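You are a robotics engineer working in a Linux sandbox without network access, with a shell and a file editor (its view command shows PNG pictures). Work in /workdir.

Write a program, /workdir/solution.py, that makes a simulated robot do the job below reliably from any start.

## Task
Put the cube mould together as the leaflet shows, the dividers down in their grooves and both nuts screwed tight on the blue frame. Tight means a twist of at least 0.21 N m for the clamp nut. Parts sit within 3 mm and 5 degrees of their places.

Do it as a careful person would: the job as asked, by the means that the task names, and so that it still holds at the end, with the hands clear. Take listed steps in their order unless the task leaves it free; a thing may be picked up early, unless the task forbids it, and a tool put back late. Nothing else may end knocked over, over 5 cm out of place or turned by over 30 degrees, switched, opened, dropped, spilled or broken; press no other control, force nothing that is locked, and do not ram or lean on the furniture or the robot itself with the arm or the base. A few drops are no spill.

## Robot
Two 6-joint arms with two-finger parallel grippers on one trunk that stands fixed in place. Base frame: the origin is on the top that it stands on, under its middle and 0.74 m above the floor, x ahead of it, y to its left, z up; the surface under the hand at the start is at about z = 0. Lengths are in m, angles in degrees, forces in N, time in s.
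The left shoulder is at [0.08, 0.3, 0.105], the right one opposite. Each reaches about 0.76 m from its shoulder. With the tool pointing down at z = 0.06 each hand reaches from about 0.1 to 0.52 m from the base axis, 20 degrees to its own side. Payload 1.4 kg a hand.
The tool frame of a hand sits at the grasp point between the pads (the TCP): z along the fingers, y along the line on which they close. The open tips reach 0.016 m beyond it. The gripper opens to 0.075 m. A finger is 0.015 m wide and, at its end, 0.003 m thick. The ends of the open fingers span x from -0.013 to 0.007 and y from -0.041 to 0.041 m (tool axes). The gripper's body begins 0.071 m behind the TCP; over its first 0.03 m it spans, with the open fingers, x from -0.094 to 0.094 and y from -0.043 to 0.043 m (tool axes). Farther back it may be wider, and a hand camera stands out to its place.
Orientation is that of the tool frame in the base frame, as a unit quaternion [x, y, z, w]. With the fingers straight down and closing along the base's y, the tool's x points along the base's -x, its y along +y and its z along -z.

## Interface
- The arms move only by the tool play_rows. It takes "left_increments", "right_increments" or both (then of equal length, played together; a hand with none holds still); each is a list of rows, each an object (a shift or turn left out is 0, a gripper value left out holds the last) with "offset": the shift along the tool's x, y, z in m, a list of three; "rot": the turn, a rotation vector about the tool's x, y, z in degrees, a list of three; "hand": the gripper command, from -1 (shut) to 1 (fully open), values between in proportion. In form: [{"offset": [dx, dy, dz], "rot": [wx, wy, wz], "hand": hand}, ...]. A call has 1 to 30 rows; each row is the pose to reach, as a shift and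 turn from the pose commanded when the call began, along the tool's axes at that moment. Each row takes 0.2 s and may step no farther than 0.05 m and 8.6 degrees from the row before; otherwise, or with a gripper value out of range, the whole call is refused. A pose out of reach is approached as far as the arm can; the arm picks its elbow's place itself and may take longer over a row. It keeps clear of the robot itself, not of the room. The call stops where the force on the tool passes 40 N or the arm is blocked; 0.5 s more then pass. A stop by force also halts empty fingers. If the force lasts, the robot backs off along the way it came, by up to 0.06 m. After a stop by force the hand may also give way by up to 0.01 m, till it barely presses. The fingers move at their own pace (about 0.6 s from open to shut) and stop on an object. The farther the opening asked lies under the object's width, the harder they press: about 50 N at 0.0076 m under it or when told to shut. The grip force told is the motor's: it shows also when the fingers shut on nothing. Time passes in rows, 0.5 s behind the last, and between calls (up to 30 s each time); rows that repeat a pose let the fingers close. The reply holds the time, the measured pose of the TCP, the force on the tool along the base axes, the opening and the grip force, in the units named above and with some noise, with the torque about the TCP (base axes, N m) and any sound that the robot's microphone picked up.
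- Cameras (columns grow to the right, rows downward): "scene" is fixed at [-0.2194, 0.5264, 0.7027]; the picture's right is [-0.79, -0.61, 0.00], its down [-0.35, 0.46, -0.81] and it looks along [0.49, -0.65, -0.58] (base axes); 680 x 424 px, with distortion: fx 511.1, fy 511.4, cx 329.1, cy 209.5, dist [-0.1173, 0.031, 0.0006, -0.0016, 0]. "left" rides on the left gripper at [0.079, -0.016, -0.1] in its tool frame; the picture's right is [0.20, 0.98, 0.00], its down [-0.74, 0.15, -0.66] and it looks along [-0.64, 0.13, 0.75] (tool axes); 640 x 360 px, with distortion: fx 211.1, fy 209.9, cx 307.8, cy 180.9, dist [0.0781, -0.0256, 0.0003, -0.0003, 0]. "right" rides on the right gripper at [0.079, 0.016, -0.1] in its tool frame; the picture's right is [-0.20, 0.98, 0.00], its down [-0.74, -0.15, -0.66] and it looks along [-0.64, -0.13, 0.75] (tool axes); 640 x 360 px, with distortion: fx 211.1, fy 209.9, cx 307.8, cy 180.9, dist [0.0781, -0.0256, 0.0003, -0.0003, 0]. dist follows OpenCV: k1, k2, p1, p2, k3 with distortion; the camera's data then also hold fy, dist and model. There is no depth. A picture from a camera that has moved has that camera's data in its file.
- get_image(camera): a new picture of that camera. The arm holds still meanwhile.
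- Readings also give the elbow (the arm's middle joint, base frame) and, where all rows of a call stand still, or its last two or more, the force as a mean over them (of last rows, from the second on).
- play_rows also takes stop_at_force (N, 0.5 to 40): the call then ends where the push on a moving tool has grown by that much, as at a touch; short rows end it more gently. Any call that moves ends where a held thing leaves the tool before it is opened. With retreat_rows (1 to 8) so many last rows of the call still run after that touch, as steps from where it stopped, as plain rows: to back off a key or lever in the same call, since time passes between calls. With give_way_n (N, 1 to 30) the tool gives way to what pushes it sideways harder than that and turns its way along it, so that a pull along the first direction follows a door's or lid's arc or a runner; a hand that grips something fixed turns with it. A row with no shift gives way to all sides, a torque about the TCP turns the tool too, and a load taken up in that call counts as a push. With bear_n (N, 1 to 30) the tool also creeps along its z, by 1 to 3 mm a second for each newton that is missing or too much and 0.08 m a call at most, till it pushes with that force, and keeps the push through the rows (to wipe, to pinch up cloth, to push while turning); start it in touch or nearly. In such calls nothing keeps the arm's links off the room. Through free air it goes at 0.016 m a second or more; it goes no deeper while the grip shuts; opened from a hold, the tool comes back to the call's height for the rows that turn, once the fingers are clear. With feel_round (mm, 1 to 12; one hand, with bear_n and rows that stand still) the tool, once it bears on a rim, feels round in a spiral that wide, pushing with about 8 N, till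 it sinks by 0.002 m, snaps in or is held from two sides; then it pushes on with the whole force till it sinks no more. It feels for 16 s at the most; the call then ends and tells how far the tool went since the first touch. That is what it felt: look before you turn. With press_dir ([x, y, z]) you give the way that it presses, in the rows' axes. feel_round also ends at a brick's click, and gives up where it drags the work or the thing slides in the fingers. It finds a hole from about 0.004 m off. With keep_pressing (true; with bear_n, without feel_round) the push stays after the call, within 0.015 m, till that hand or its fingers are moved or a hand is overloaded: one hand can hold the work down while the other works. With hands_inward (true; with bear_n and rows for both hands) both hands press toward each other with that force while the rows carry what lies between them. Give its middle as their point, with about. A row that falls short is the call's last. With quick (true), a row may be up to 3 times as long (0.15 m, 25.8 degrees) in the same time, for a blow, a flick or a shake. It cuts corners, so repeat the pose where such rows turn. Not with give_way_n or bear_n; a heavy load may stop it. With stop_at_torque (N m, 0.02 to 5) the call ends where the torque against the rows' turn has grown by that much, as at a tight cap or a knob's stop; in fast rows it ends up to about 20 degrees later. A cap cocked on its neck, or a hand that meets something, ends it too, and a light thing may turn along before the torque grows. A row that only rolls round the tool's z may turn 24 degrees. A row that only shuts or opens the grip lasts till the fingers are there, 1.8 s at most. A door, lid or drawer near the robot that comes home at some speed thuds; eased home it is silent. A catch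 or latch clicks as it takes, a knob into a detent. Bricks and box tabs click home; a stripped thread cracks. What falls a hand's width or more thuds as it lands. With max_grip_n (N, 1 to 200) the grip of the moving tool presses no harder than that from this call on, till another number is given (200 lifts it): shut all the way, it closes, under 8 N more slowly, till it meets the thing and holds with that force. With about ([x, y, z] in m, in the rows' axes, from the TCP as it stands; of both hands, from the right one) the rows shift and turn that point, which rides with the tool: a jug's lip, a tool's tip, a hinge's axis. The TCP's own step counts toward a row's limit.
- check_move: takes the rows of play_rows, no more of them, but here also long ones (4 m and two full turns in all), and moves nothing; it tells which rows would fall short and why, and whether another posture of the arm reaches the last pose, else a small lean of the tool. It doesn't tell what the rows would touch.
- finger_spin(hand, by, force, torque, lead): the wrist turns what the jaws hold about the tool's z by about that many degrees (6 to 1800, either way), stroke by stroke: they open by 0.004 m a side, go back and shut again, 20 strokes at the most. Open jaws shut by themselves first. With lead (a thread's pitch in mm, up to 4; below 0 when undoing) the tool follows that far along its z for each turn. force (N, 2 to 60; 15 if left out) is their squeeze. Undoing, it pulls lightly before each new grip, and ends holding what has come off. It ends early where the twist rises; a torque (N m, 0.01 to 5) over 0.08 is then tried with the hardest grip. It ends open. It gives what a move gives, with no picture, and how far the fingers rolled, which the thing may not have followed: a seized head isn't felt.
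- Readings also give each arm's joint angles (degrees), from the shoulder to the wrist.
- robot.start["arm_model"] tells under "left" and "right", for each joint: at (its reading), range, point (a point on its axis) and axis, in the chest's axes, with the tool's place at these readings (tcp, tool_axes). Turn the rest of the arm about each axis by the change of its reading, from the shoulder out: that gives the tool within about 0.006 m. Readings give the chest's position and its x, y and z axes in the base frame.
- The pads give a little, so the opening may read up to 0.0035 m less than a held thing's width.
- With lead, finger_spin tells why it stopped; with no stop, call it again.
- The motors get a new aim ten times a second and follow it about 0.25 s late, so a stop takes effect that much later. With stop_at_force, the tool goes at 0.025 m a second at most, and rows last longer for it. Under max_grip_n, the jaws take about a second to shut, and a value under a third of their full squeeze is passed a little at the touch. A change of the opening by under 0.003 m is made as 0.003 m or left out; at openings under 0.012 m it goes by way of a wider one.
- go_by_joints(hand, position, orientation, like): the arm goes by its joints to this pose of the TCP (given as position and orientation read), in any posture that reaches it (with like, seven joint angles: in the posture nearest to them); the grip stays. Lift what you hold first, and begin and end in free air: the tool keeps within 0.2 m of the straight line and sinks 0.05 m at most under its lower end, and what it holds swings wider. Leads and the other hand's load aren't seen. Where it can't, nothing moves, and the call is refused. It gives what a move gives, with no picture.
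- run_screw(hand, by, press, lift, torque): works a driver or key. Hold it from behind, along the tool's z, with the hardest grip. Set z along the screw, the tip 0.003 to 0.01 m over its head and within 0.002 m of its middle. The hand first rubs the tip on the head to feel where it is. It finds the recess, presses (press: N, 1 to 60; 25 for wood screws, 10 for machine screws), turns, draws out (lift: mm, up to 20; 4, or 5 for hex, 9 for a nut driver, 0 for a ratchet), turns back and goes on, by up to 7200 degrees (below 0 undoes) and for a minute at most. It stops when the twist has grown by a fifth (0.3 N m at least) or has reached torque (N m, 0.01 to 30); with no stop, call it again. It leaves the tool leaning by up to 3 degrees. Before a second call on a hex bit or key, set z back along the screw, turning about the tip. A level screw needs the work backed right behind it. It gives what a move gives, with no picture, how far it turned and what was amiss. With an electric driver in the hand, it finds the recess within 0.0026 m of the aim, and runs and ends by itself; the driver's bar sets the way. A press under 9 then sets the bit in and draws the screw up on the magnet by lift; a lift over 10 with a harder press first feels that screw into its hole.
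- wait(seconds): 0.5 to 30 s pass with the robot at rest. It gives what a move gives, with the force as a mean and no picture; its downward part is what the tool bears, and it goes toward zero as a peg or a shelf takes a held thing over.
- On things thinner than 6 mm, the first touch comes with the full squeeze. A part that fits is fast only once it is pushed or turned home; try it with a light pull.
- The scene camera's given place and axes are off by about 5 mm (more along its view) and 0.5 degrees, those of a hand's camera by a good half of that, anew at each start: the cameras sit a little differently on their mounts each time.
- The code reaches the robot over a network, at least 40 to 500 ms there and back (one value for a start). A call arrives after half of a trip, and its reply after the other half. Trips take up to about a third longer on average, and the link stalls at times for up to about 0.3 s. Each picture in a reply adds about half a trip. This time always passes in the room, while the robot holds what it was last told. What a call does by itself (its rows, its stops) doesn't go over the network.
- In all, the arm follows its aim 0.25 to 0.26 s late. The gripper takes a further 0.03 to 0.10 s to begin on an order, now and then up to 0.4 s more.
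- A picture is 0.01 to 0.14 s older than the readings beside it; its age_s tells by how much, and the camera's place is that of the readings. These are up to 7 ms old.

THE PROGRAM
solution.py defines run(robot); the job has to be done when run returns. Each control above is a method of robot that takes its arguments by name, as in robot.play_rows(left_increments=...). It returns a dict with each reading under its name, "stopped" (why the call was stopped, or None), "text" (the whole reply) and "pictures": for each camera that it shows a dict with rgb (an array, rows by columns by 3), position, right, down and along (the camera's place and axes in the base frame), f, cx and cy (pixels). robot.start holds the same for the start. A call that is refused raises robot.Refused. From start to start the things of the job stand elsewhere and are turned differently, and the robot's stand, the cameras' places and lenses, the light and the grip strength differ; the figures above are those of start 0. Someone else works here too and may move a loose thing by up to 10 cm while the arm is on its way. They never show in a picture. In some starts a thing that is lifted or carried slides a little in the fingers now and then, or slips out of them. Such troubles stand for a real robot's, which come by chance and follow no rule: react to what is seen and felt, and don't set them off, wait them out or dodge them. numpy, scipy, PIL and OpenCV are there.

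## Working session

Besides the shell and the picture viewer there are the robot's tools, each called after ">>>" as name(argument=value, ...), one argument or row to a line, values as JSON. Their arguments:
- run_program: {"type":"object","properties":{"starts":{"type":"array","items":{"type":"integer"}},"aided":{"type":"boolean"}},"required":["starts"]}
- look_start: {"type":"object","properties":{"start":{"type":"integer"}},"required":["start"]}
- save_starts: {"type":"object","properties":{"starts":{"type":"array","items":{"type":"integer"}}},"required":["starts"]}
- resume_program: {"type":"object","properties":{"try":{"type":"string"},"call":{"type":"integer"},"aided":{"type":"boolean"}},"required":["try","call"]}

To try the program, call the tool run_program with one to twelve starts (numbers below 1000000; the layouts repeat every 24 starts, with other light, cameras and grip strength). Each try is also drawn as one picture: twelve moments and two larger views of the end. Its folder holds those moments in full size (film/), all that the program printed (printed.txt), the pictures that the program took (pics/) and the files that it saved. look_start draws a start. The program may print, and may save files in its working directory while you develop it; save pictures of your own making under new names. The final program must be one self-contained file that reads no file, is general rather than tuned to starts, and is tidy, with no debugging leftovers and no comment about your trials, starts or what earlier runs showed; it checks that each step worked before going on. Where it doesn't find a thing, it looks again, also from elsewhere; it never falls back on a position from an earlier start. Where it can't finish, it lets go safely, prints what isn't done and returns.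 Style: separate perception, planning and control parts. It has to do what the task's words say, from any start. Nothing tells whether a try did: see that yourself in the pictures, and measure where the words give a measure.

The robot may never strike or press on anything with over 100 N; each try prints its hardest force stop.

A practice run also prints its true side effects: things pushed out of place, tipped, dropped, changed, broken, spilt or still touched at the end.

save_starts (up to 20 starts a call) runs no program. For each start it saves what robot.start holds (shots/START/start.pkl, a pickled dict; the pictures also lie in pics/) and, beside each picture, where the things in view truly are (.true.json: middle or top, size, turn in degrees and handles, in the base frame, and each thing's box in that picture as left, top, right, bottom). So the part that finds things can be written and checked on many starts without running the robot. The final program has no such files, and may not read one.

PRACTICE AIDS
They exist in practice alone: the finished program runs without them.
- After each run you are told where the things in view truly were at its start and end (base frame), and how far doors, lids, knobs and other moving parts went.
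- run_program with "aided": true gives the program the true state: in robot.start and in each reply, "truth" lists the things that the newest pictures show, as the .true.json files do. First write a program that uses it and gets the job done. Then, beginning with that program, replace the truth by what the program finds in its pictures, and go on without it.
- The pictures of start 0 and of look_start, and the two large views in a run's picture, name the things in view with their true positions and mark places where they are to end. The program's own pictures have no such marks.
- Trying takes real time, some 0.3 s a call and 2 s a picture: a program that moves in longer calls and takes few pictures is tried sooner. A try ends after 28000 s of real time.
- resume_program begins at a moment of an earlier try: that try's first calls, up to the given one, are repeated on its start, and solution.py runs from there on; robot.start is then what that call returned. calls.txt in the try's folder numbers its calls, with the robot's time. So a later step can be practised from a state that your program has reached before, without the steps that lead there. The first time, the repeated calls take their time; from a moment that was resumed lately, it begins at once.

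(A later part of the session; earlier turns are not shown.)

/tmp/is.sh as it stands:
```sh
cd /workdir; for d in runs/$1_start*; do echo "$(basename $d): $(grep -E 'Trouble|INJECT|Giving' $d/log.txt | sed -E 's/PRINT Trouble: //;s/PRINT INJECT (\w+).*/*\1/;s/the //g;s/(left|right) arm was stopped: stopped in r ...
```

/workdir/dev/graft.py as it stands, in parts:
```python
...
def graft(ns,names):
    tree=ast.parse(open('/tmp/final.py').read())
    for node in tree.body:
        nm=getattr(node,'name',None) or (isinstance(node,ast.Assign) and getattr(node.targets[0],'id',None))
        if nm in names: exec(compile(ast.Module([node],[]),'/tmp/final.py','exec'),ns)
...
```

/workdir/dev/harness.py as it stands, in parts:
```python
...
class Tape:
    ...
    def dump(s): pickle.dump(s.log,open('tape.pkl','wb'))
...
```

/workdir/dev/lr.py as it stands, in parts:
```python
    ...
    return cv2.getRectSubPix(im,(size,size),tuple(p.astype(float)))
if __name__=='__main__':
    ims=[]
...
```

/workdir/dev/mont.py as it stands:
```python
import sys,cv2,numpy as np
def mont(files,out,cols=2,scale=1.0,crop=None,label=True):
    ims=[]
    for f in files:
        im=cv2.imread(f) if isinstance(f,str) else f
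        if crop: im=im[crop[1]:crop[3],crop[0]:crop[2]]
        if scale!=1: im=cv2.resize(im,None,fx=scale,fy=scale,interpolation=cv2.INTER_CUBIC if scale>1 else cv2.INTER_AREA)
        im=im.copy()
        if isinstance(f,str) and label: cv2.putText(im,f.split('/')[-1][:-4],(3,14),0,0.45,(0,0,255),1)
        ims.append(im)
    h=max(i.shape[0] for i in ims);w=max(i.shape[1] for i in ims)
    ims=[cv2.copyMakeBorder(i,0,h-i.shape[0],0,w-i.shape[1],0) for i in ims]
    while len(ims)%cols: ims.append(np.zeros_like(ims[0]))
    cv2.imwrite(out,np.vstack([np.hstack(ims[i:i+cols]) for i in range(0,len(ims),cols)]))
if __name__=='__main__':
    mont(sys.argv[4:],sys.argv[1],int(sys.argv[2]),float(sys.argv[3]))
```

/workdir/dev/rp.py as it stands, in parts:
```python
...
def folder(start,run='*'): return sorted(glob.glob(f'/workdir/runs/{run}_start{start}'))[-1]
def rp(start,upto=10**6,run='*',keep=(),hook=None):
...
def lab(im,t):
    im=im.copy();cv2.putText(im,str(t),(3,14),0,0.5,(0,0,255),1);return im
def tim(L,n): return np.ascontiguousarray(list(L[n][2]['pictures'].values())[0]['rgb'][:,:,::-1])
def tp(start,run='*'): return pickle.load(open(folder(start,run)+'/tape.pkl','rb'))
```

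>>> run_program(
  starts=[12,13,14,15,16,17,18,19,20,21,22,23],
  aided=true,
)

```text
start 12: the program ran to its end; ended at 1718 s after 533 calls; force stops 0; side effects: none; picture: runs/046_start12/film.png
truly, at the start (base frame, m): mould base middle [0.292, -0.292, 0.047], turned 145.0 degrees; grooved wall middle [0.437, 0.154, 0.025], turned 25.0 degrees; grooved wall middle [0.127, -0.005, 0.025], turned -90.0 degrees; mould divider middle [0.193, -0.473, 0.035], turned -80.0 degrees; mould divider middle [0.201, -0.516, 0.035], turned -80.0 degrees; mould divider middle [0.208, -0.559, 0.035], turned -80.0 degrees; mould divider middle [0.216, -0.603, 0.035], turned -80.0 degrees; filling frame middle [0.348, -0.646, 0.006], turned -104.0 degrees; clamp nut middle [0.335, -0.069, 0.008], turned -19.0 degrees; clamp nut middle [0.101, -0.174, 0.008], turned 20.0 degrees; leaflet middle [0.598, -0.192, 0.133], turned -93.0 degrees; divider holder middle [0.205, -0.538, 0.011], turned -80.0 degrees
truly, at the end (base frame, m): mould base middle [0.292, -0.292, 0.047], turned 145.0 degrees; grooved wall middle [0.311, -0.265, 0.037], turned -35.0 degrees; grooved wall middle [0.273, -0.319, 0.037], turned 145.0 degrees; mould divider middle [0.269, -0.276, 0.037], turned -35.0 degrees; mould divider middle [0.315, -0.308, 0.037], turned -35.0 degrees; mould divider middle [0.36, -0.341, 0.037], turned -35.0 degrees; mould divider middle [0.223, -0.244, 0.037], turned -35.0 degrees; filling frame middle [0.314, -0.382, 0.04], turned -29.0 degrees; clamp nut middle [0.335, -0.069, 0.008], turned -19.0 degrees; clamp nut middle [0.101, -0.174, 0.008], turned 20.0 degrees; divider holder middle [0.205, -0.537, 0.011], turned -80.0 degrees
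[532] Giving up: no way was found to bring a frame to its place
[533] Not done: a frame is not in its place; a nut is not in its place; a nut is not in its plac

start 13: the program ran to its end; ended at 1102 s after 514 calls; force stops 0; side effects: none; picture: runs/046_start13/film.png
truly, at the start (base frame, m): mould base middle [0.336, -0.172, 0.047], turned -49.0 degrees; grooved wall middle [0.173, 0.064, 0.025], turned 144.0 degrees; grooved wall middle [0.182, -0.181, 0.025], turned 141.0 degrees; mould divider middle [0.397, -0.432, 0.035], turned -51.0 degrees; mould divider middle [0.425, -0.466, 0.035], turned -51.0 degrees; mould divider middle [0.452, -0.501, 0.035], turned -51.0 degrees; mould divider middle [0.48, -0.535, 0.035], turned -51.0 degrees; filling frame middle [0.642, -0.377, 0.006], turned 14.0 degrees; clamp nut middle [0.388, -0.037, 0.008], turned -75.0 degrees; clamp nut middle [0.517, -0.172, 0.008], turned -2.0 degrees; leaflet middle [0.533, 0.038, 0.133], turned -45.0 degrees; divider holder middle [0.438, -0.483, 0.011], turned -51.0 degrees
truly, at the end (base frame, m): mould base middle [0.336, -0.172, 0.047], turned -49.0 degrees; grooved wall middle [0.311, -0.194, 0.037], turned 131.0 degrees; grooved wall middle [0.36, -0.15, 0.037], turned -49.0 degrees; mould divider middle [0.28, -0.108, 0.037], turned -49.0 degrees; mould divider middle [0.317, -0.151, 0.037], turned 131.0 degrees; mould divider middle [0.353, -0.194, 0.037], turned -49.0 degrees; filling frame middle [0.335, -0.172, 0.068], turned -49.0 degrees; clamp nut middle [0.256, -0.082, 0.09], turned -64.0 degrees; clamp nut middle [0.415, -0.263, 0.09], turned -13.0 degrees; divider holder middle [0.438, -0.483, 0.011], turned -51.0 degrees
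[514] The mould is assembled.

start 14: the program ran to its end; ended at 1122 s after 541 calls; force stops 0; side effects: none; picture: runs/046_start14/film.png
truly, at the start (base frame, m): mould base middle [0.339, -0.03, 0.047], turned -90.0 degrees; grooved wall middle [0.423, 0.313, 0.025], turned -127.0 degrees; grooved wall middle [0.138, -0.036, 0.025], turned 88.0 degrees; mould divider middle [0.241, -0.238, 0.035], turned -87.0 degrees; mould divider middle [0.244, -0.282, 0.035], turned -87.0 degrees; mould divider middle [0.246, -0.326, 0.035], turned -87.0 degrees; mould divider middle [0.248, -0.37, 0.035], turned -87.0 degrees; filling frame middle [0.498, -0.428, 0.006], turned -31.0 degrees; clamp nut middle [0.326, 0.176, 0.008], turned 15.0 degrees; clamp nut middle [0.377, -0.229, 0.008], turned 151.0 degrees; divider holder middle [0.245, -0.304, 0.011], turned -87.0 degrees; leaflet middle [0.588, -0.057, 0.133], turned -90.0 degrees
truly, at the end (base frame, m): mould base middle [0.34, -0.028, 0.047], turned -91.0 degrees; grooved wall middle [0.307, -0.027, 0.037], turned 89.0 degrees; grooved wall middle [0.373, -0.028, 0.037], turned -91.0 degrees; mould divider middle [0.34, -0.056, 0.037], turned -91.0 degrees; mould divider middle [0.34, -0.112, 0.037], turned -91.0 degrees; mould divider middle [0.341, 0.0, 0.037], turned -91.0 degrees; filling frame middle [0.34, -0.028, 0.068], turned 89.0 degrees; clamp nut middle [0.341, 0.092, 0.09], turned -93.0 degrees; clamp nut middle [0.338, -0.148, 0.09], turned 80.0 degrees; divider holder middle [0.244, -0.301, 0.011], turned -87.0 degrees
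[541] The mould is assembled.

start 15: the program ran to its end; ended at 1490 s after 651 calls; force stops 0; side effects: none; picture: runs/046_start15/film.png
truly, at the start (base frame, m): mould base middle [0.348, -0.046, 0.047], turned 71.0 degrees; grooved wall middle [0.378, 0.343, 0.025], turned -173.0 degrees; grooved wall middle [0.05, 0.098, 0.025], turned -172.0 degrees; mould divider middle [0.246, -0.265, 0.035], turned -89.0 degrees; mould divider middle [0.247, -0.309, 0.035], turned -89.0 degrees; mould divider middle [0.248, -0.353, 0.035], turned -89.0 degrees; mould divider middle [0.249, -0.397, 0.035], turned -89.0 degrees; filling frame middle [0.386, -0.367, 0.006], turned 93.0 degrees; clamp nut middle [0.462, 0.202, 0.008], turned 171.0 degrees; clamp nut middle [0.192, -0.173, 0.008], turned -149.0 degrees; divider holder middle [0.247, -0.331, 0.011], turned -89.0 degrees; leaflet middle [0.592, -0.046, 0.133], turned -90.0 degrees
truly, at the end (base frame, m): mould base middle [0.349, -0.046, 0.047], turned 71.0 degrees; grooved wall middle [0.317, -0.035, 0.037], turned 71.0 degrees; grooved wall middle [0.38, -0.057, 0.037], turned -109.0 degrees; mould divider middle [0.339, -0.072, 0.037], turned -109.0 degrees; mould divider middle [0.321, -0.125, 0.037], turned 71.0 degrees; mould divider middle [0.357, -0.019, 0.037], turned -109.0 degrees; filling frame middle [0.348, -0.047, 0.068], turned 71.0 degrees; clamp nut middle [0.388, 0.067, 0.09], turned 77.0 degrees; clamp nut middle [0.309, -0.16, 0.09], turned 42.0 degrees; divider holder middle [0.247, -0.319, 0.011], turned -89.0 degrees
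[651] The mould is assembled.

start 16: the program ran to its end; ended at 1367 s after 554 calls; force stops 0; side effects: none; picture: runs/046_start16/film.png
truly, at the start (base frame, m): mould base middle [0.29, -0.07, 0.047], turned 81.0 degrees; grooved wall middle [0.132, -0.029, 0.025], turned 119.0 degrees; grooved wall middle [0.218, 0.337, 0.025], turned 121.0 degrees; mould divider middle [0.319, -0.297, 0.035], turned -119.0 degrees; mould divider middle [0.297, -0.336, 0.035], turned -119.0 degrees; mould divider middle [0.276, -0.374, 0.035], turned -119.0 degrees; mould divider middle [0.254, -0.413, 0.035], turned -119.0 degrees; filling frame middle [0.441, -0.281, 0.006], turned -87.0 degrees; clamp nut middle [0.371, 0.185, 0.008], turned -24.0 degrees; clamp nut middle [0.292, 0.139, 0.008], turned -118.0 degrees; divider holder middle [0.286, -0.355, 0.011], turned -119.0 degrees; leaflet middle [0.604, -0.05, 0.133], turned -90.0 degrees
truly, at the end (base frame, m): mould base middle [0.292, -0.063, 0.047], turned 79.0 degrees; grooved wall middle [0.26, -0.057, 0.037], turned 79.0 degrees; grooved wall middle [0.325, -0.07, 0.037], turned -101.0 degrees; mould divider middle [0.298, -0.036, 0.037], turned -101.0 degrees; mould divider middle [0.277, -0.146, 0.037], turned -101.0 degrees; mould divider middle [0.287, -0.091, 0.037], turned -101.0 degrees; filling frame middle [0.292, -0.064, 0.068], turned 79.0 degrees; clamp nut middle [0.27, -0.181, 0.09], turned 18.0 degrees; clamp nut middle [0.315, 0.055, 0.09], turned -59.0 degrees; divider holder middle [0.293, -0.351, 0.011], turned -120.0 degrees
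[554] The mould is assembled.

start 17: the program ran to its end; ended at 787 s after 376 calls; force stops 0; side effects: none; picture: runs/046_start17/film.png
truly, at the start (base frame, m): mould base middle [0.241, -0.12, 0.047], turned 161.0 degrees; grooved wall middle [0.388, 0.213, 0.025], turned 70.0 degrees; grooved wall middle [0.215, 0.289, 0.025], turned 103.0 degrees; mould divider middle [0.237, -0.269, 0.035], turned -99.0 degrees; mould divider middle [0.23, -0.313, 0.035], turned -99.0 degrees; mould divider middle [0.223, -0.356, 0.035], turned -99.0 degrees; mould divider middle [0.216, -0.4, 0.035], turned -99.0 degrees; filling frame middle [0.461, -0.39, 0.006], turned 174.0 degrees; clamp nut middle [0.353, 0.047, 0.008], turned -42.0 degrees; clamp nut middle [0.23, 0.074, 0.008], turned 164.0 degrees; divider holder middle [0.226, -0.335, 0.011], turned -99.0 degrees; leaflet middle [0.557, -0.074, 0.133], turned -91.0 degrees
truly, at the end (base frame, m): mould base middle [0.241, -0.12, 0.047], turned 161.0 degrees; grooved wall middle [0.231, -0.151, 0.037], turned 161.0 degrees; grooved wall middle [0.252, -0.088, 0.037], turned -19.0 degrees; mould divider middle [0.215, -0.11, 0.037], turned -19.0 degrees; mould divider middle [0.268, -0.129, 0.037], turned -19.0 degrees; mould divider middle [0.321, -0.148, 0.037], turned -19.0 degrees; filling frame middle [0.242, -0.12, 0.068], turned -19.0 degrees; clamp nut middle [0.355, -0.159, 0.09], turned -61.0 degrees; clamp nut middle [0.128, -0.081, 0.09], turned -116.0 degrees; divider holder middle [0.226, -0.335, 0.011], turned -99.0 degrees
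[376] The mould is assembled.

start 18: the program ran to its end; ended at 761 s after 401 calls; force stops 0; side effects: none; picture: runs/046_start18/film.png
truly, at the start (base frame, m): mould base middle [0.28, -0.089, 0.047], turned -105.0 degrees; grooved wall middle [0.147, 0.126, 0.025], turned -172.0 degrees; grooved wall middle [0.455, 0.188, 0.025], turned -2.0 degrees; mould divider middle [0.194, -0.363, 0.035], turned -107.0 degrees; mould divider middle [0.181, -0.405, 0.035], turned -107.0 degrees; mould divider middle [0.169, -0.447, 0.035], turned -107.0 degrees; mould divider middle [0.156, -0.49, 0.035], turned -107.0 degrees; filling frame middle [0.404, -0.47, 0.006], turned -21.0 degrees; clamp nut middle [0.408, -0.228, 0.008], turned 21.0 degrees; clamp nut middle [0.415, 0.108, 0.008], turned 127.0 degrees; divider holder middle [0.175, -0.426, 0.011], turned -107.0 degrees
truly, at the end (base frame, m): mould base middle [0.28, -0.089, 0.047], turned -105.0 degrees; grooved wall middle [0.248, -0.08, 0.037], turned 75.0 degrees; grooved wall middle [0.312, -0.098, 0.037], turned -105.0 degrees; mould divider middle [0.302, -0.007, 0.037], turned 74.0 degrees; mould divider middle [0.288, -0.062, 0.037], turned 74.0 degrees; mould divider middle [0.273, -0.116, 0.037], turned -106.0 degrees; mould divider middle [0.258, -0.17, 0.037], turned -106.0 degrees; filling frame middle [0.279, -0.089, 0.068], turned 75.0 degrees; clamp nut middle [0.248, -0.205, 0.09], turned 36.0 degrees; clamp nut middle [0.311, 0.027, 0.09], turned -98.0 degrees; divider holder middle [0.175, -0.426, 0.011], turned -107.0 degrees
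[401] The mould is assembled.

start 19: the program ran to its end; ended at 1085 s after 530 calls; force stops 0; side effects: none; picture: runs/046_start19/film.png
truly, at the start (base frame, m): mould base middle [0.281, -0.268, 0.047], turned -160.0 degrees; grooved wall middle [0.383, 0.139, 0.025], turned -98.0 degrees; grooved wall middle [0.189, 0.023, 0.025], turned -97.0 degrees; mould divider middle [0.231, -0.449, 0.035], turned -117.0 degrees; mould divider middle [0.211, -0.488, 0.035], turned -117.0 degrees; mould divider middle [0.19, -0.527, 0.035], turned -117.0 degrees; mould divider middle [0.17, -0.566, 0.035], turned -117.0 degrees; filling frame middle [0.394, -0.562, 0.006], turned -109.0 degrees; clamp nut middle [0.351, -0.056, 0.008], turned -129.0 degrees; clamp nut middle [0.467, -0.294, 0.008], turned -154.0 degrees; divider holder middle [0.201, -0.508, 0.011], turned -117.0 degrees
truly, at the end (base frame, m): mould base middle [0.281, -0.268, 0.047], turned -160.0 degrees; grooved wall middle [0.27, -0.237, 0.037], turned 20.0 degrees; grooved wall middle [0.292, -0.299, 0.037], turned -160.0 degrees; mould divider middle [0.202, -0.295, 0.037], turned -161.0 degrees; mould divider middle [0.255, -0.277, 0.037], turned -161.0 degrees; mould divider middle [0.307, -0.259, 0.037], turned -160.0 degrees; filling frame middle [0.281, -0.268, 0.068], turned -160.0 degrees; clamp nut middle [0.168, -0.308, 0.09], turned -171.0 degrees; clamp nut middle [0.394, -0.227, 0.09], turned -174.0 degrees; divider holder middle [0.201, -0.508, 0.011], turned -117.0 degrees
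[530] The mould is assembled.

start 20: the program ran to its end; ended at 1463 s after 654 calls; force stops 0; side effects: none; picture: runs/046_start20/film.png
truly, at the start (base frame, m): mould base middle [0.183, -0.035, 0.047], turned -90.0 degrees; grooved wall middle [0.38, 0.22, 0.025], turned -84.0 degrees; grooved wall middle [0.23, 0.23, 0.025], turned 18.0 degrees; mould divider middle [0.242, -0.25, 0.035], turned -96.0 degrees; mould divider middle [0.237, -0.293, 0.035], turned -96.0 degrees; mould divider middle [0.233, -0.337, 0.035], turned -96.0 degrees; mould divider middle [0.228, -0.381, 0.035], turned -96.0 degrees; filling frame middle [0.354, -0.223, 0.006], turned -87.0 degrees; clamp nut middle [0.339, 0.038, 0.008], turned 18.0 degrees; clamp nut middle [0.465, 0.318, 0.008], turned -126.0 degrees; divider holder middle [0.235, -0.315, 0.011], turned -96.0 degrees; leaflet middle [0.548, 0.016, 0.133], turned -92.0 degrees
truly, at the end (base frame, m): mould base middle [0.183, -0.035, 0.047], turned -90.0 degrees; grooved wall middle [0.15, -0.035, 0.037], turned 90.0 degrees; grooved wall middle [0.216, -0.035, 0.037], turned -90.0 degrees; mould divider middle [0.184, -0.119, 0.037], turned 91.0 degrees; mould divider middle [0.184, -0.063, 0.037], turned -89.0 degrees; mould divider middle [0.184, -0.006, 0.037], turned 90.0 degrees; filling frame middle [0.183, -0.035, 0.068], turned -90.0 degrees; clamp nut middle [0.184, -0.155, 0.09], turned 121.0 degrees; clamp nut middle [0.183, 0.085, 0.09], turned 164.0 degrees; divider holder middle [0.235, -0.315, 0.011], turned -96.0 degrees
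[654] The mould is assembled.

start 21: the program ran to its end; ended at 1106 s after 559 calls; force stops 0; side effects: none; picture: runs/046_start21/film.png
truly, at the start (base frame, m): mould base middle [0.288, -0.202, 0.047], turned -10.0 degrees; grooved wall middle [0.27, 0.242, 0.025], turned 80.0 degrees; grooved wall middle [0.117, 0.008, 0.025], turned -105.0 degrees; mould divider middle [0.235, -0.35, 0.035], turned -85.0 degrees; mould divider middle [0.238, -0.393, 0.035], turned -85.0 degrees; mould divider middle [0.242, -0.437, 0.035], turned -85.0 degrees; mould divider middle [0.245, -0.481, 0.035], turned -85.0 degrees; filling frame middle [0.447, -0.478, 0.006], turned 177.0 degrees; clamp nut middle [0.13, 0.238, 0.008], turned -20.0 degrees; clamp nut middle [0.4, 0.241, 0.008], turned 22.0 degrees; divider holder middle [0.24, -0.415, 0.011], turned -85.0 degrees
truly, at the end (base frame, m): mould base middle [0.288, -0.202, 0.047], turned -10.0 degrees; grooved wall middle [0.294, -0.17, 0.037], turned -10.0 degrees; grooved wall middle [0.282, -0.235, 0.037], turned 170.0 degrees; mould divider middle [0.371, -0.217, 0.037], turned -10.0 degrees; mould divider middle [0.261, -0.197, 0.037], turned -10.0 degrees; mould divider middle [0.316, -0.207, 0.037], turned -10.0 degrees; filling frame middle [0.288, -0.202, 0.068], turned 170.0 degrees; clamp nut middle [0.406, -0.223, 0.09], turned 69.0 degrees; clamp nut middle [0.17, -0.181, 0.09], turned -1.0 degrees; divider holder middle [0.24, -0.415, 0.011], turned -85.0 degrees
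[559] The mould is assembled.

start 22: the program ran to its end; ended at 1003 s after 492 calls; force stops 0; side effects: none; picture: runs/046_start22/film.png
truly, at the start (base frame, m): mould base middle [0.383, -0.26, 0.047], turned 91.0 degrees; grooved wall middle [0.355, 0.107, 0.025], turned 103.0 degrees; grooved wall middle [0.119, 0.084, 0.025], turned 78.0 degrees; mould divider middle [0.229, -0.388, 0.035], turned -92.0 degrees; mould divider middle [0.228, -0.432, 0.035], turned -92.0 degrees; mould divider middle [0.226, -0.476, 0.035], turned -92.0 degrees; mould divider middle [0.225, -0.52, 0.035], turned -92.0 degrees; filling frame middle [0.533, -0.52, 0.006], turned -157.0 degrees; clamp nut middle [0.274, -0.026, 0.008], turned 74.0 degrees; clamp nut middle [0.172, -0.151, 0.008], turned -121.0 degrees; divider holder middle [0.227, -0.454, 0.011], turned -92.0 degrees; leaflet middle [0.585, -0.107, 0.133], turned -85.0 degrees
truly, at the end (base frame, m): mould base middle [0.383, -0.26, 0.047], turned 91.0 degrees; grooved wall middle [0.416, -0.259, 0.037], turned -89.0 degrees; grooved wall middle [0.35, -0.26, 0.037], turned 91.0 degrees; mould divider middle [0.384, -0.287, 0.037], turned -89.0 degrees; mould divider middle [0.382, -0.231, 0.037], turned -89.0 degrees; mould divider middle [0.384, -0.344, 0.037], turned -89.0 degrees; filling frame middle [0.382, -0.26, 0.068], turned -89.0 degrees; clamp nut middle [0.38, -0.14, 0.09], turned -156.0 degrees; clamp nut middle [0.385, -0.38, 0.09], turned -30.0 degrees; divider holder middle [0.227, -0.454, 0.011], turned -92.0 degrees
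[492] The mould is assembled.

start 23: the program ran to its end; ended at 1632 s after 549 calls; force stops 0; side effects: none; picture: runs/046_start23/film.png
truly, at the start (base frame, m): mould base middle [0.297, -0.093, 0.047], turned -94.0 degrees; grooved wall middle [0.413, 0.283, 0.025], turned -135.0 degrees; grooved wall middle [0.162, -0.097, 0.025], turned 87.0 degrees; mould divider middle [0.2, -0.328, 0.035], turned -67.0 degrees; mould divider middle [0.217, -0.368, 0.035], turned -67.0 degrees; mould divider middle [0.234, -0.409, 0.035], turned -67.0 degrees; mould divider middle [0.252, -0.449, 0.035], turned -67.0 degrees; filling frame middle [0.437, -0.36, 0.006], turned -95.0 degrees; clamp nut middle [0.42, 0.034, 0.008], turned 173.0 degrees; clamp nut middle [0.417, -0.018, 0.008], turned 163.0 degrees; divider holder middle [0.226, -0.388, 0.011], turned -67.0 degrees; leaflet middle [0.606, -0.096, 0.133], turned -90.0 degrees
truly, at the end (base frame, m): mould base middle [0.297, -0.093, 0.047], turned -94.0 degrees; grooved wall middle [0.33, -0.095, 0.037], turned -95.0 degrees; grooved wall middle [0.264, -0.09, 0.037], turned 86.0 degrees; mould divider middle [0.29, -0.177, 0.037], turned -94.0 degrees; mould divider middle [0.294, -0.121, 0.037], turned -95.0 degrees; mould divider middle [0.304, -0.009, 0.037], turned -95.0 degrees; mould divider middle [0.3, -0.065, 0.037], turned -94.0 degrees; filling frame middle [0.365, -0.146, 0.035], turned -95.0 degrees; clamp nut middle [0.417, -0.018, 0.008], turned 163.0 degrees; divider holder middle [0.226, -0.388, 0.011], turned -67.0 degrees
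[548] Giving up: no way was found to bring a frame to its place
[549] Not done: a frame is not in its place; a nut is not in its place; a nut is not in its plac
```

```bash
cd /workdir; /tmp/is.sh 046; for s in 12 23; do grep -A26 "INJECT frame" runs/046_start$s/log.txt | grep -v "search\|check_base" | cut -c1-150; done; python3 - <<'E'
import sys,re;sys.path.insert(0,'/workdir/dev')
from rp import *
ims=[]
for st in (12,23):
    L=tp(st,'046');a=int(re.findall(r'\[(\d+)\] PRINT INJECT frame',open(folder(st,'046')+'/log.txt').read())[0])
    ims+=[lab(tim(L,n),n) for n in range(a,a+20) if L[n][0]=='get_image'][:3]
mont(ims,'/workdir/pics/m.png',3)
E
```

```text
046_start12: [48] *wall;[213] *divider;[298] *frame;[312] no way was found to bring a frame to its place;[324] no way was found to bring a frame to its place;[338] no way was found to bring a frame to its place;[350] no way was found to bring a frame to its place;[362] no way was found to bring a frame to its place;[374] no way was found to bring a frame to its place;[386] no way was found to bring a frame to its place;[398] no way was found to bring a frame to its place;[410] no way was found to bring a fra
046_start13: [135] *divider;[193] SLIP;[247] SLIP;[332] holder moved;[403] frame moved;[419] right arm cannot reach there;[421] SLIP;
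046_start14: [94] *wall;[187] *divider;[394] *frame;[440] nut moved;[476] SLIP;[500] SLIP;
046_start15: [47] *wall;[212] *divider;[322] holder moved;[326] holder moved;[336] holder moved;[373] holder moved;[422] *frame;[498] *nut;
046_start16: [106] *wall;[195] *divider;[212] divider moved;[362] holder moved;[409] *frame;[465] *nut;[520] nut moved;
046_start17: [254] *frame;[307] *nut;
046_start18: [142] *divider;[302] *frame;[347] nut moved;
046_start19: [150] *wall;[225] *divider;[437] *frame;
046_start20: [57] *wall;[71] no way was found to bring a wall to its place;[212] *divider;[411] frame moved;[488] *nut;
046_start21: [132] *divider;[252] SLIP;[367] *frame;[420] *nut;[446] SLIP;
046_start22: [147] *wall;[221] *divider;[374] *frame;[426] *nut;
046_start23: [86] *wall;[164] *divider;[314] *frame;[328] no way was found to bring a frame to its place;[341] no way was found to bring a frame to its place;[353] no way was found to bring a frame to its place;[365] no way was found to bring a frame to its place;[377] no way was found to bring a frame to its place;[389] no way was found to bring a frame to its place;[401] no way was found to bring a frame to its place;[413] no way was found to bring a frame to its place;[425] no way was found to bring a fra
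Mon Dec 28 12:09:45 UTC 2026
[298] PRINT INJECT frame (0.297,-0.295,0.118,-35)
[299] PRINT Trouble: the frame is no longer in the hand
[308]   sign 3 [0.79 0.79]
[308] find_fallen 3 frame [ 320. -381.   40.] up [0.   0.91 0.41] [[314.0, -382.0, 40.0, 65]]
[312]   sign 5 [0.77 0.77]
[312] find_fallen 5 frame [ 320. -382.   40.] up [0.   0.91 0.42] [[314.0, -382.0, 40.0, 65]]
[312] PRINT Trouble: no way was found to bring a frame to its place
[320]   sign 3 [0.82 0.82]
[320] find_fallen 3 frame [ 319. -382.   40.] up [0.   0.91 0.41] [[314.0, -382.0, 40.0, 65]]
[324]   sign 5 [0.84 0.84]
[324] find_fallen 5 frame [ 319. -382.   40.] up [-0.    0.91  0.41] [[314.0, -382.0, 40.0, 65]]
[324] PRINT Trouble: no way was found to bring a frame to its place
[333]   sign 3 [0.81 0.81]
[333] find_fallen 3 frame [ 317. -383.   40.] up [-0.    0.92  0.4 ] [[314.0, -382.0, 40.0, 65]]
[338]   sign 5 [0.81 0.81]
[338] find_fallen 5 frame [ 318. -383.   40.] up [0.   0.91 0.41] [[314.0, -382.0, 40.0, 65]]
[338] PRINT Trouble: no way was found to bring a frame to its place
[346]   sign 3 [0.89 0.89]
[346] find_fallen 3 frame [ 318. -382.   40.] up [-0.    0.91  0.4 ] [[314.0, -382.0, 40.0, 65]]
[314] PRINT INJECT frame (0.299,-0.100,0.119,85)
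[315] PRINT Trouble: the frame is no longer in the hand
[324]   sign 3 [0.74 0.74]
[324] find_fallen 3 frame [ 358. -153.   40.] up [ 0.05 -0.78  0.63] [[365.0, -146.0, 35.0, 50]]
[328]   sign 5 [0.84 0.84]
[328] find_fallen 5 frame [ 361. -151.   36.] up [0.   0.78 0.63] [[365.0, -146.0, 35.0, 50]]
[328] PRINT Trouble: no way was found to bring a frame to its place
[337]   sign 3 [0.9 0.9]
[337] find_fallen 3 frame [ 360. -150.   36.] up [-0.    0.77 -0.64] [[365.0, -146.0, 35.0, 50]]
[341]   sign 5 [0.87 0.87]
[341] find_fallen 5 frame [ 360. -151.   35.] up [ 0.   -0.76 -0.65] [[365.0, -146.0, 35.0, 50]]
[341] PRINT Trouble: no way was found to bring a frame to its place
[349]   sign 3 [0.84 0.84]
[349] find_fallen 3 frame [ 359. -149.   35.] up [-0.   -0.76  0.65] [[365.0, -146.0, 35.0, 50]]
[353]   sign 5 [0.83 0.83]
[353] find_fallen 5 frame [ 359. -150.   35.] up [-0.   -0.76  0.65] [[365.0, -146.0, 35.0, 50]]
[353] PRINT Trouble: no way was found to bring a frame to its place
[361]   sign 3 [0.73 0.73]
[361] find_fallen 3 frame [ 360. -151.   35.] up [-0.    0.76 -0.65] [[365.0, -146.0, 35.0, 50]]
```

View /workdir/pics/m.png

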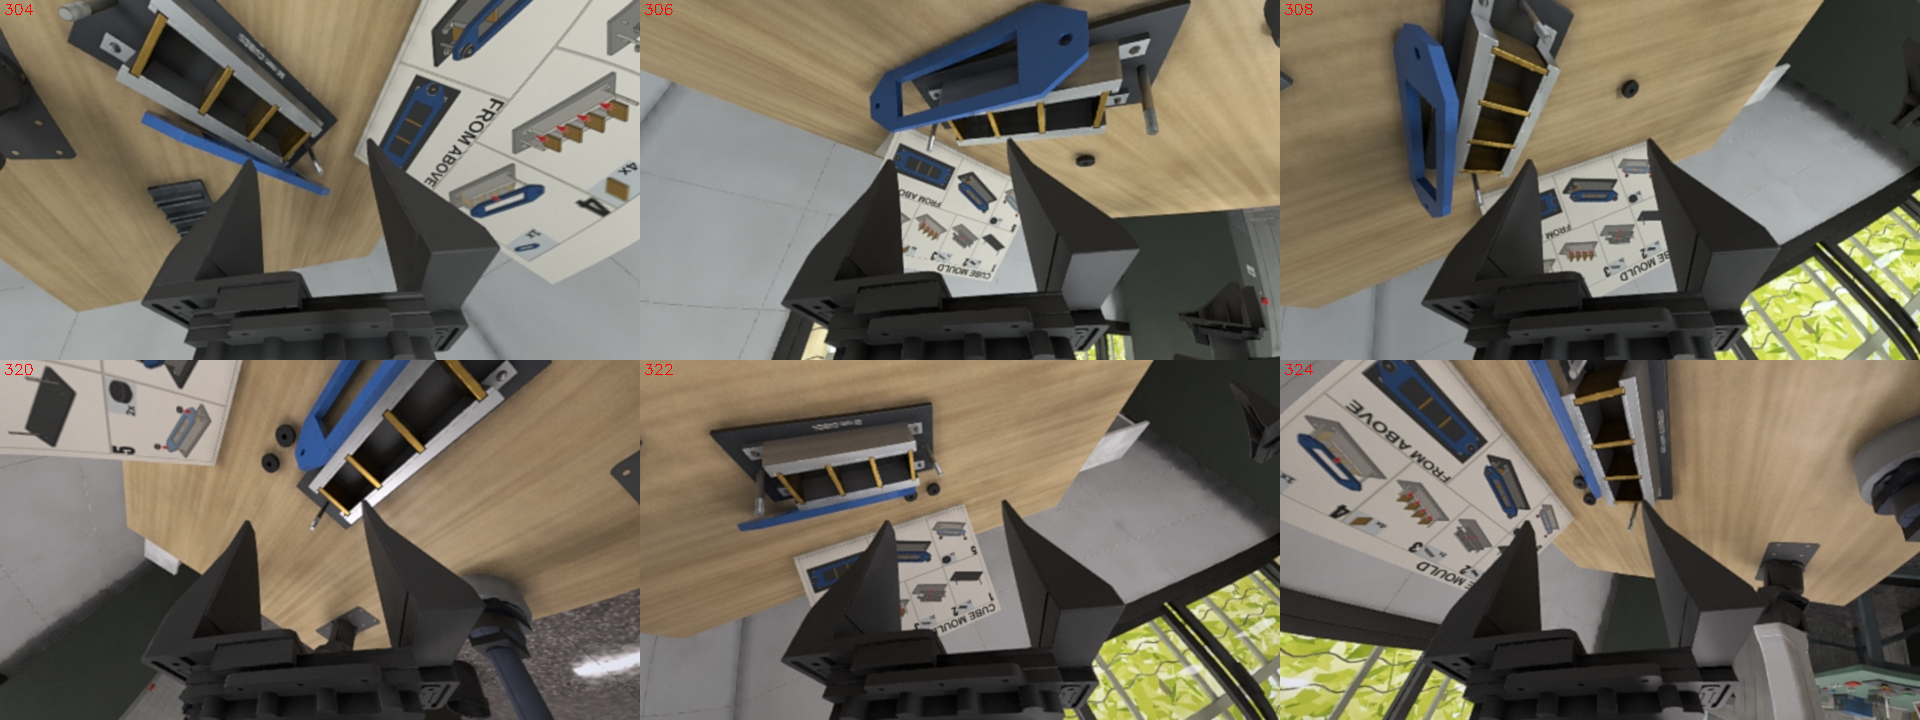

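```bash
cd /workdir; export OMP_NUM_THREADS=1; grep -n "def hovering" -A14 src/*.py; grep -n "def drawn_back" -A4 src/*.py; grep -n "class Solids" -A75 src/a_geometry.py | cut -d- -f2- ; cat > dev/wd.py <<'E'
"""saves the world of a try at a call, and loads it into the present program"""
import sys;sys.path.insert(0,'/workdir/dev')
from rp import *
def save(st,run,call,name):
    ns,job,_,L=rp(st,call,run=run);w=job.world;T=w.listed
    key=lambda b:('T',T.index(b)) if b in T else ('F',) if b is w.fingers else b
    d=dict(slots={key(b):v for b,v in w.slots.items()},error=w.error,cov=w.covariance,joints=w.joints,gaps=w.gaps,table=w.table.bodies,room=w.room.bodies,parking=w.parking,
      things=[dict(vars(t),shape=t.shape.name,pinch=None,parent=T.index(t.parent) if t.parent in T else t.parent) for t in T])
    pickle.dump(d,open(f'/workdir/dev/w_{name}.pkl','wb'))
def code():
    ns={};exec(compile(open('/tmp/final.py').read(),'/tmp/final.py','exec'),ns);return ns
def load(ns,name):
    d=pickle.load(open(f'/workdir/dev/w_{name}.pkl','rb'));w=ns['World']()
    T=w.listed=[ns['Thing'](ns[t['shape'].upper()]) for t in d['things']]
    for t,u in zip(T,d['things']): vars(t).update(u,shape=t.shape,parent=T[u['parent']] if isinstance(u['parent'],int) else u['parent'])
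    w.slots={(T[b[1]] if b[0]=='T' else w.fingers if b[0]=='F' else b):v for b,v in d['slots'].items()}
    w.error,w.covariance,w.joints,w.gaps,w.parking=d['error'],d['cov'],d['joints'],d['gaps'],d['parking']
    w.table,w.room=ns['Solids'](d['table']),ns['Solids'](d['room']);return w
if __name__=='__main__': save(int(sys.argv[1]),sys.argv[2],int(sys.argv[3]),sys.argv[4])
E
python3 dev/wd.py 12 046 312 12 & python3 dev/wd.py 23 046 328 23; wait; ls dev/*.pkl
```

```text
src/a_geometry.py:66:def hovering(tool, height):
src/a_geometry.py-67-    """The tool pose moved up as steeply as it can without moving along the line on which the fingers close."""
src/a_geometry.py-68-    return shifted(tool, height * unit(Z - tool[2, 1] * tool[:3, 1]))
src/a_geometry.py-69-
src/a_geometry.py-70-
src/a_geometry.py-71-def drawn_back(tool, distance):
src/a_geometry.py-72-    return shifted(tool, -distance * tool[:3, 2])
src/a_geometry.py-73-
src/a_geometry.py-74-
src/a_geometry.py-75-def spun(frame, angle):
src/a_geometry.py-76-    """The frame turned about the upright through its origin."""
src/a_geometry.py-77-    return pose(turn(Z * angle) @ frame[:3, :3], frame[:3, 3])
src/a_geometry.py-78-
src/a_geometry.py-79-
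src/a_geometry.py-80-def nudge(error, pivot=(0.0, 0.0, 0.0)):
src/a_geometry.py:71:def drawn_back(tool, distance):
src/a_geometry.py-72-    return shifted(tool, -distance * tool[:3, 2])
src/a_geometry.py-73-
src/a_geometry.py-74-
src/a_geometry.py-75-def spun(frame, angle):
176:class Solids:
    """A set of convex bodies, each kept as its bounding planes."""

    def __init__(self, bodies):
        self.bodies = [np.asarray(body, float) for body in bodies]
        planes = [np.unique(ConvexHull(body).equations.round(7), axis=0) for body in self.bodies]
        most = max(len(faces) for faces in planes)
        self.planes = np.array([np.resize(faces, (most, 4)) for faces in planes])
        self.corners = np.vstack(self.bodies)
        self.low, self.high = self.corners.min(0), self.corners.max(0)
        self.centre = (self.low + self.high) / 2
        self.radius = np.linalg.norm(self.high - self.centre)

    def distance(self, points):
        """A lower bound of each point's distance from the bodies, negative inside."""
        return (self.planes[..., :3] @ points.T + self.planes[..., 3:]).max(1).min(0)

    def clearance(self, rows, limit):
        """The least distance of some balls from the bodies, if it is under the limit."""
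        rows = rows[np.maximum(self.low - rows[:, :3], rows[:, :3] - self.high).max(1) - rows[:, 3] < limit]
        return (self.distance(rows[:, :3]) - rows[:, 3]).min(initial=limit)

    def depth(self, rows):
        """How far some balls lie inside the bodies, at the least."""
        return -(self.distance(rows[:, :3]) + rows[:, 3]).max()

    def hide(self, points, eye, margin):
        """Which points the bodies, grown by the margin, hide from an eye outside of them."""
        start = self.planes[..., :3] @ points.T + self.planes[..., 3:] - margin
        end = (self.planes[..., :3] @ eye + self.planes[..., 3])[..., None] - margin
        slope = end - start
        crossing = -start / np.where(np.abs(slope) < 1e-12, 1e-12, slope)
        enter = np.where(slope < 0, crossing, 0).max(1).clip(0, None)
        leave = np.where(slope >= 0, crossing, 1).min(1).clip(None, 1)
        return ((enter < leave) & (end.max(1) > 0)).any(0)


dev/tables.pkl
dev/w_12.pkl
dev/w_23.pkl
```

```bash
cd /workdir; ls; ls dev src; wc -l src/*.py; cat dev/mk.sh; cat /tmp/sum.sh
```

```text
dev
pics
runs
shots
solution.py
src
start0
tools_show.py
dev:
D.py
S.py
arm0.py
build.py
drop1.py
dumpfits.py
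dv.py
ed.py
edge.py
errfit.py
errmodel.py
exp1.py
exp2.py
exp3.py
exp4.py
exp5.py
exp6.py
ff.py
final_032.py
final_037.py
final_042.py
fingerfit.py
fp.py
geo1.py
graft.py
harness.py
inj.py
inj2.py
kin.py
kin0.py
lib0.py
lr.py
mk.sh
mock.py
mont.py
probe.py
resume.py
resume2.py
rp.py
src_032
tables.pkl
w_12.pkl
w_23.pkl
wd.py

src:
a_geometry.py
b_models.py
c_perception.py
d_search.py
d_tfallen.py
e_planning.py
f_arm.py
g_job.py
   212 src/a_geometry.py
   301 src/b_models.py
   368 src/c_perception.py
   261 src/d_search.py
   154 src/d_tfallen.py
   511 src/e_planning.py
   196 src/f_arm.py
   748 src/g_job.py
  2751 total
#!/bin/bash
cd /workdir; for f in src/*.py; do cat $f; echo; echo; done | python3 -c "import sys,re;print(re.sub(r\"\\n{4,}\",\"\\n\\n\\n\",sys.stdin.read()).rstrip())" > /tmp/final.py; cat /tmp/final.py dev/harness.py "$@" > solution.py; python3 -c "import ast;ast.parse(open('solution.py').read())"
#!/bin/bash
cd /workdir
for d in runs/$1_start*; do echo "$(basename $d | sed 's/.*start//'): $(grep -E 'Trouble|SOUND' $d/log.txt | sed -E 's/PRINT Trouble: //;s/the //g;s/(left|right) arm was stopped: stopped in row [0-9]+ \((left|right) hand\): //;s/held thing left.*/SLIP/;s/is not where it was/moved/' | cut -c1-60 | tr '\n' ';') tw $(grep ' tighten' $d/log.txt | sed -E 's/.*\((True|False), (np.float64\()?([-0-9.]*|None).*/\3/' | cut -c2-4| tr '\n' ' ')"; done; date
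```

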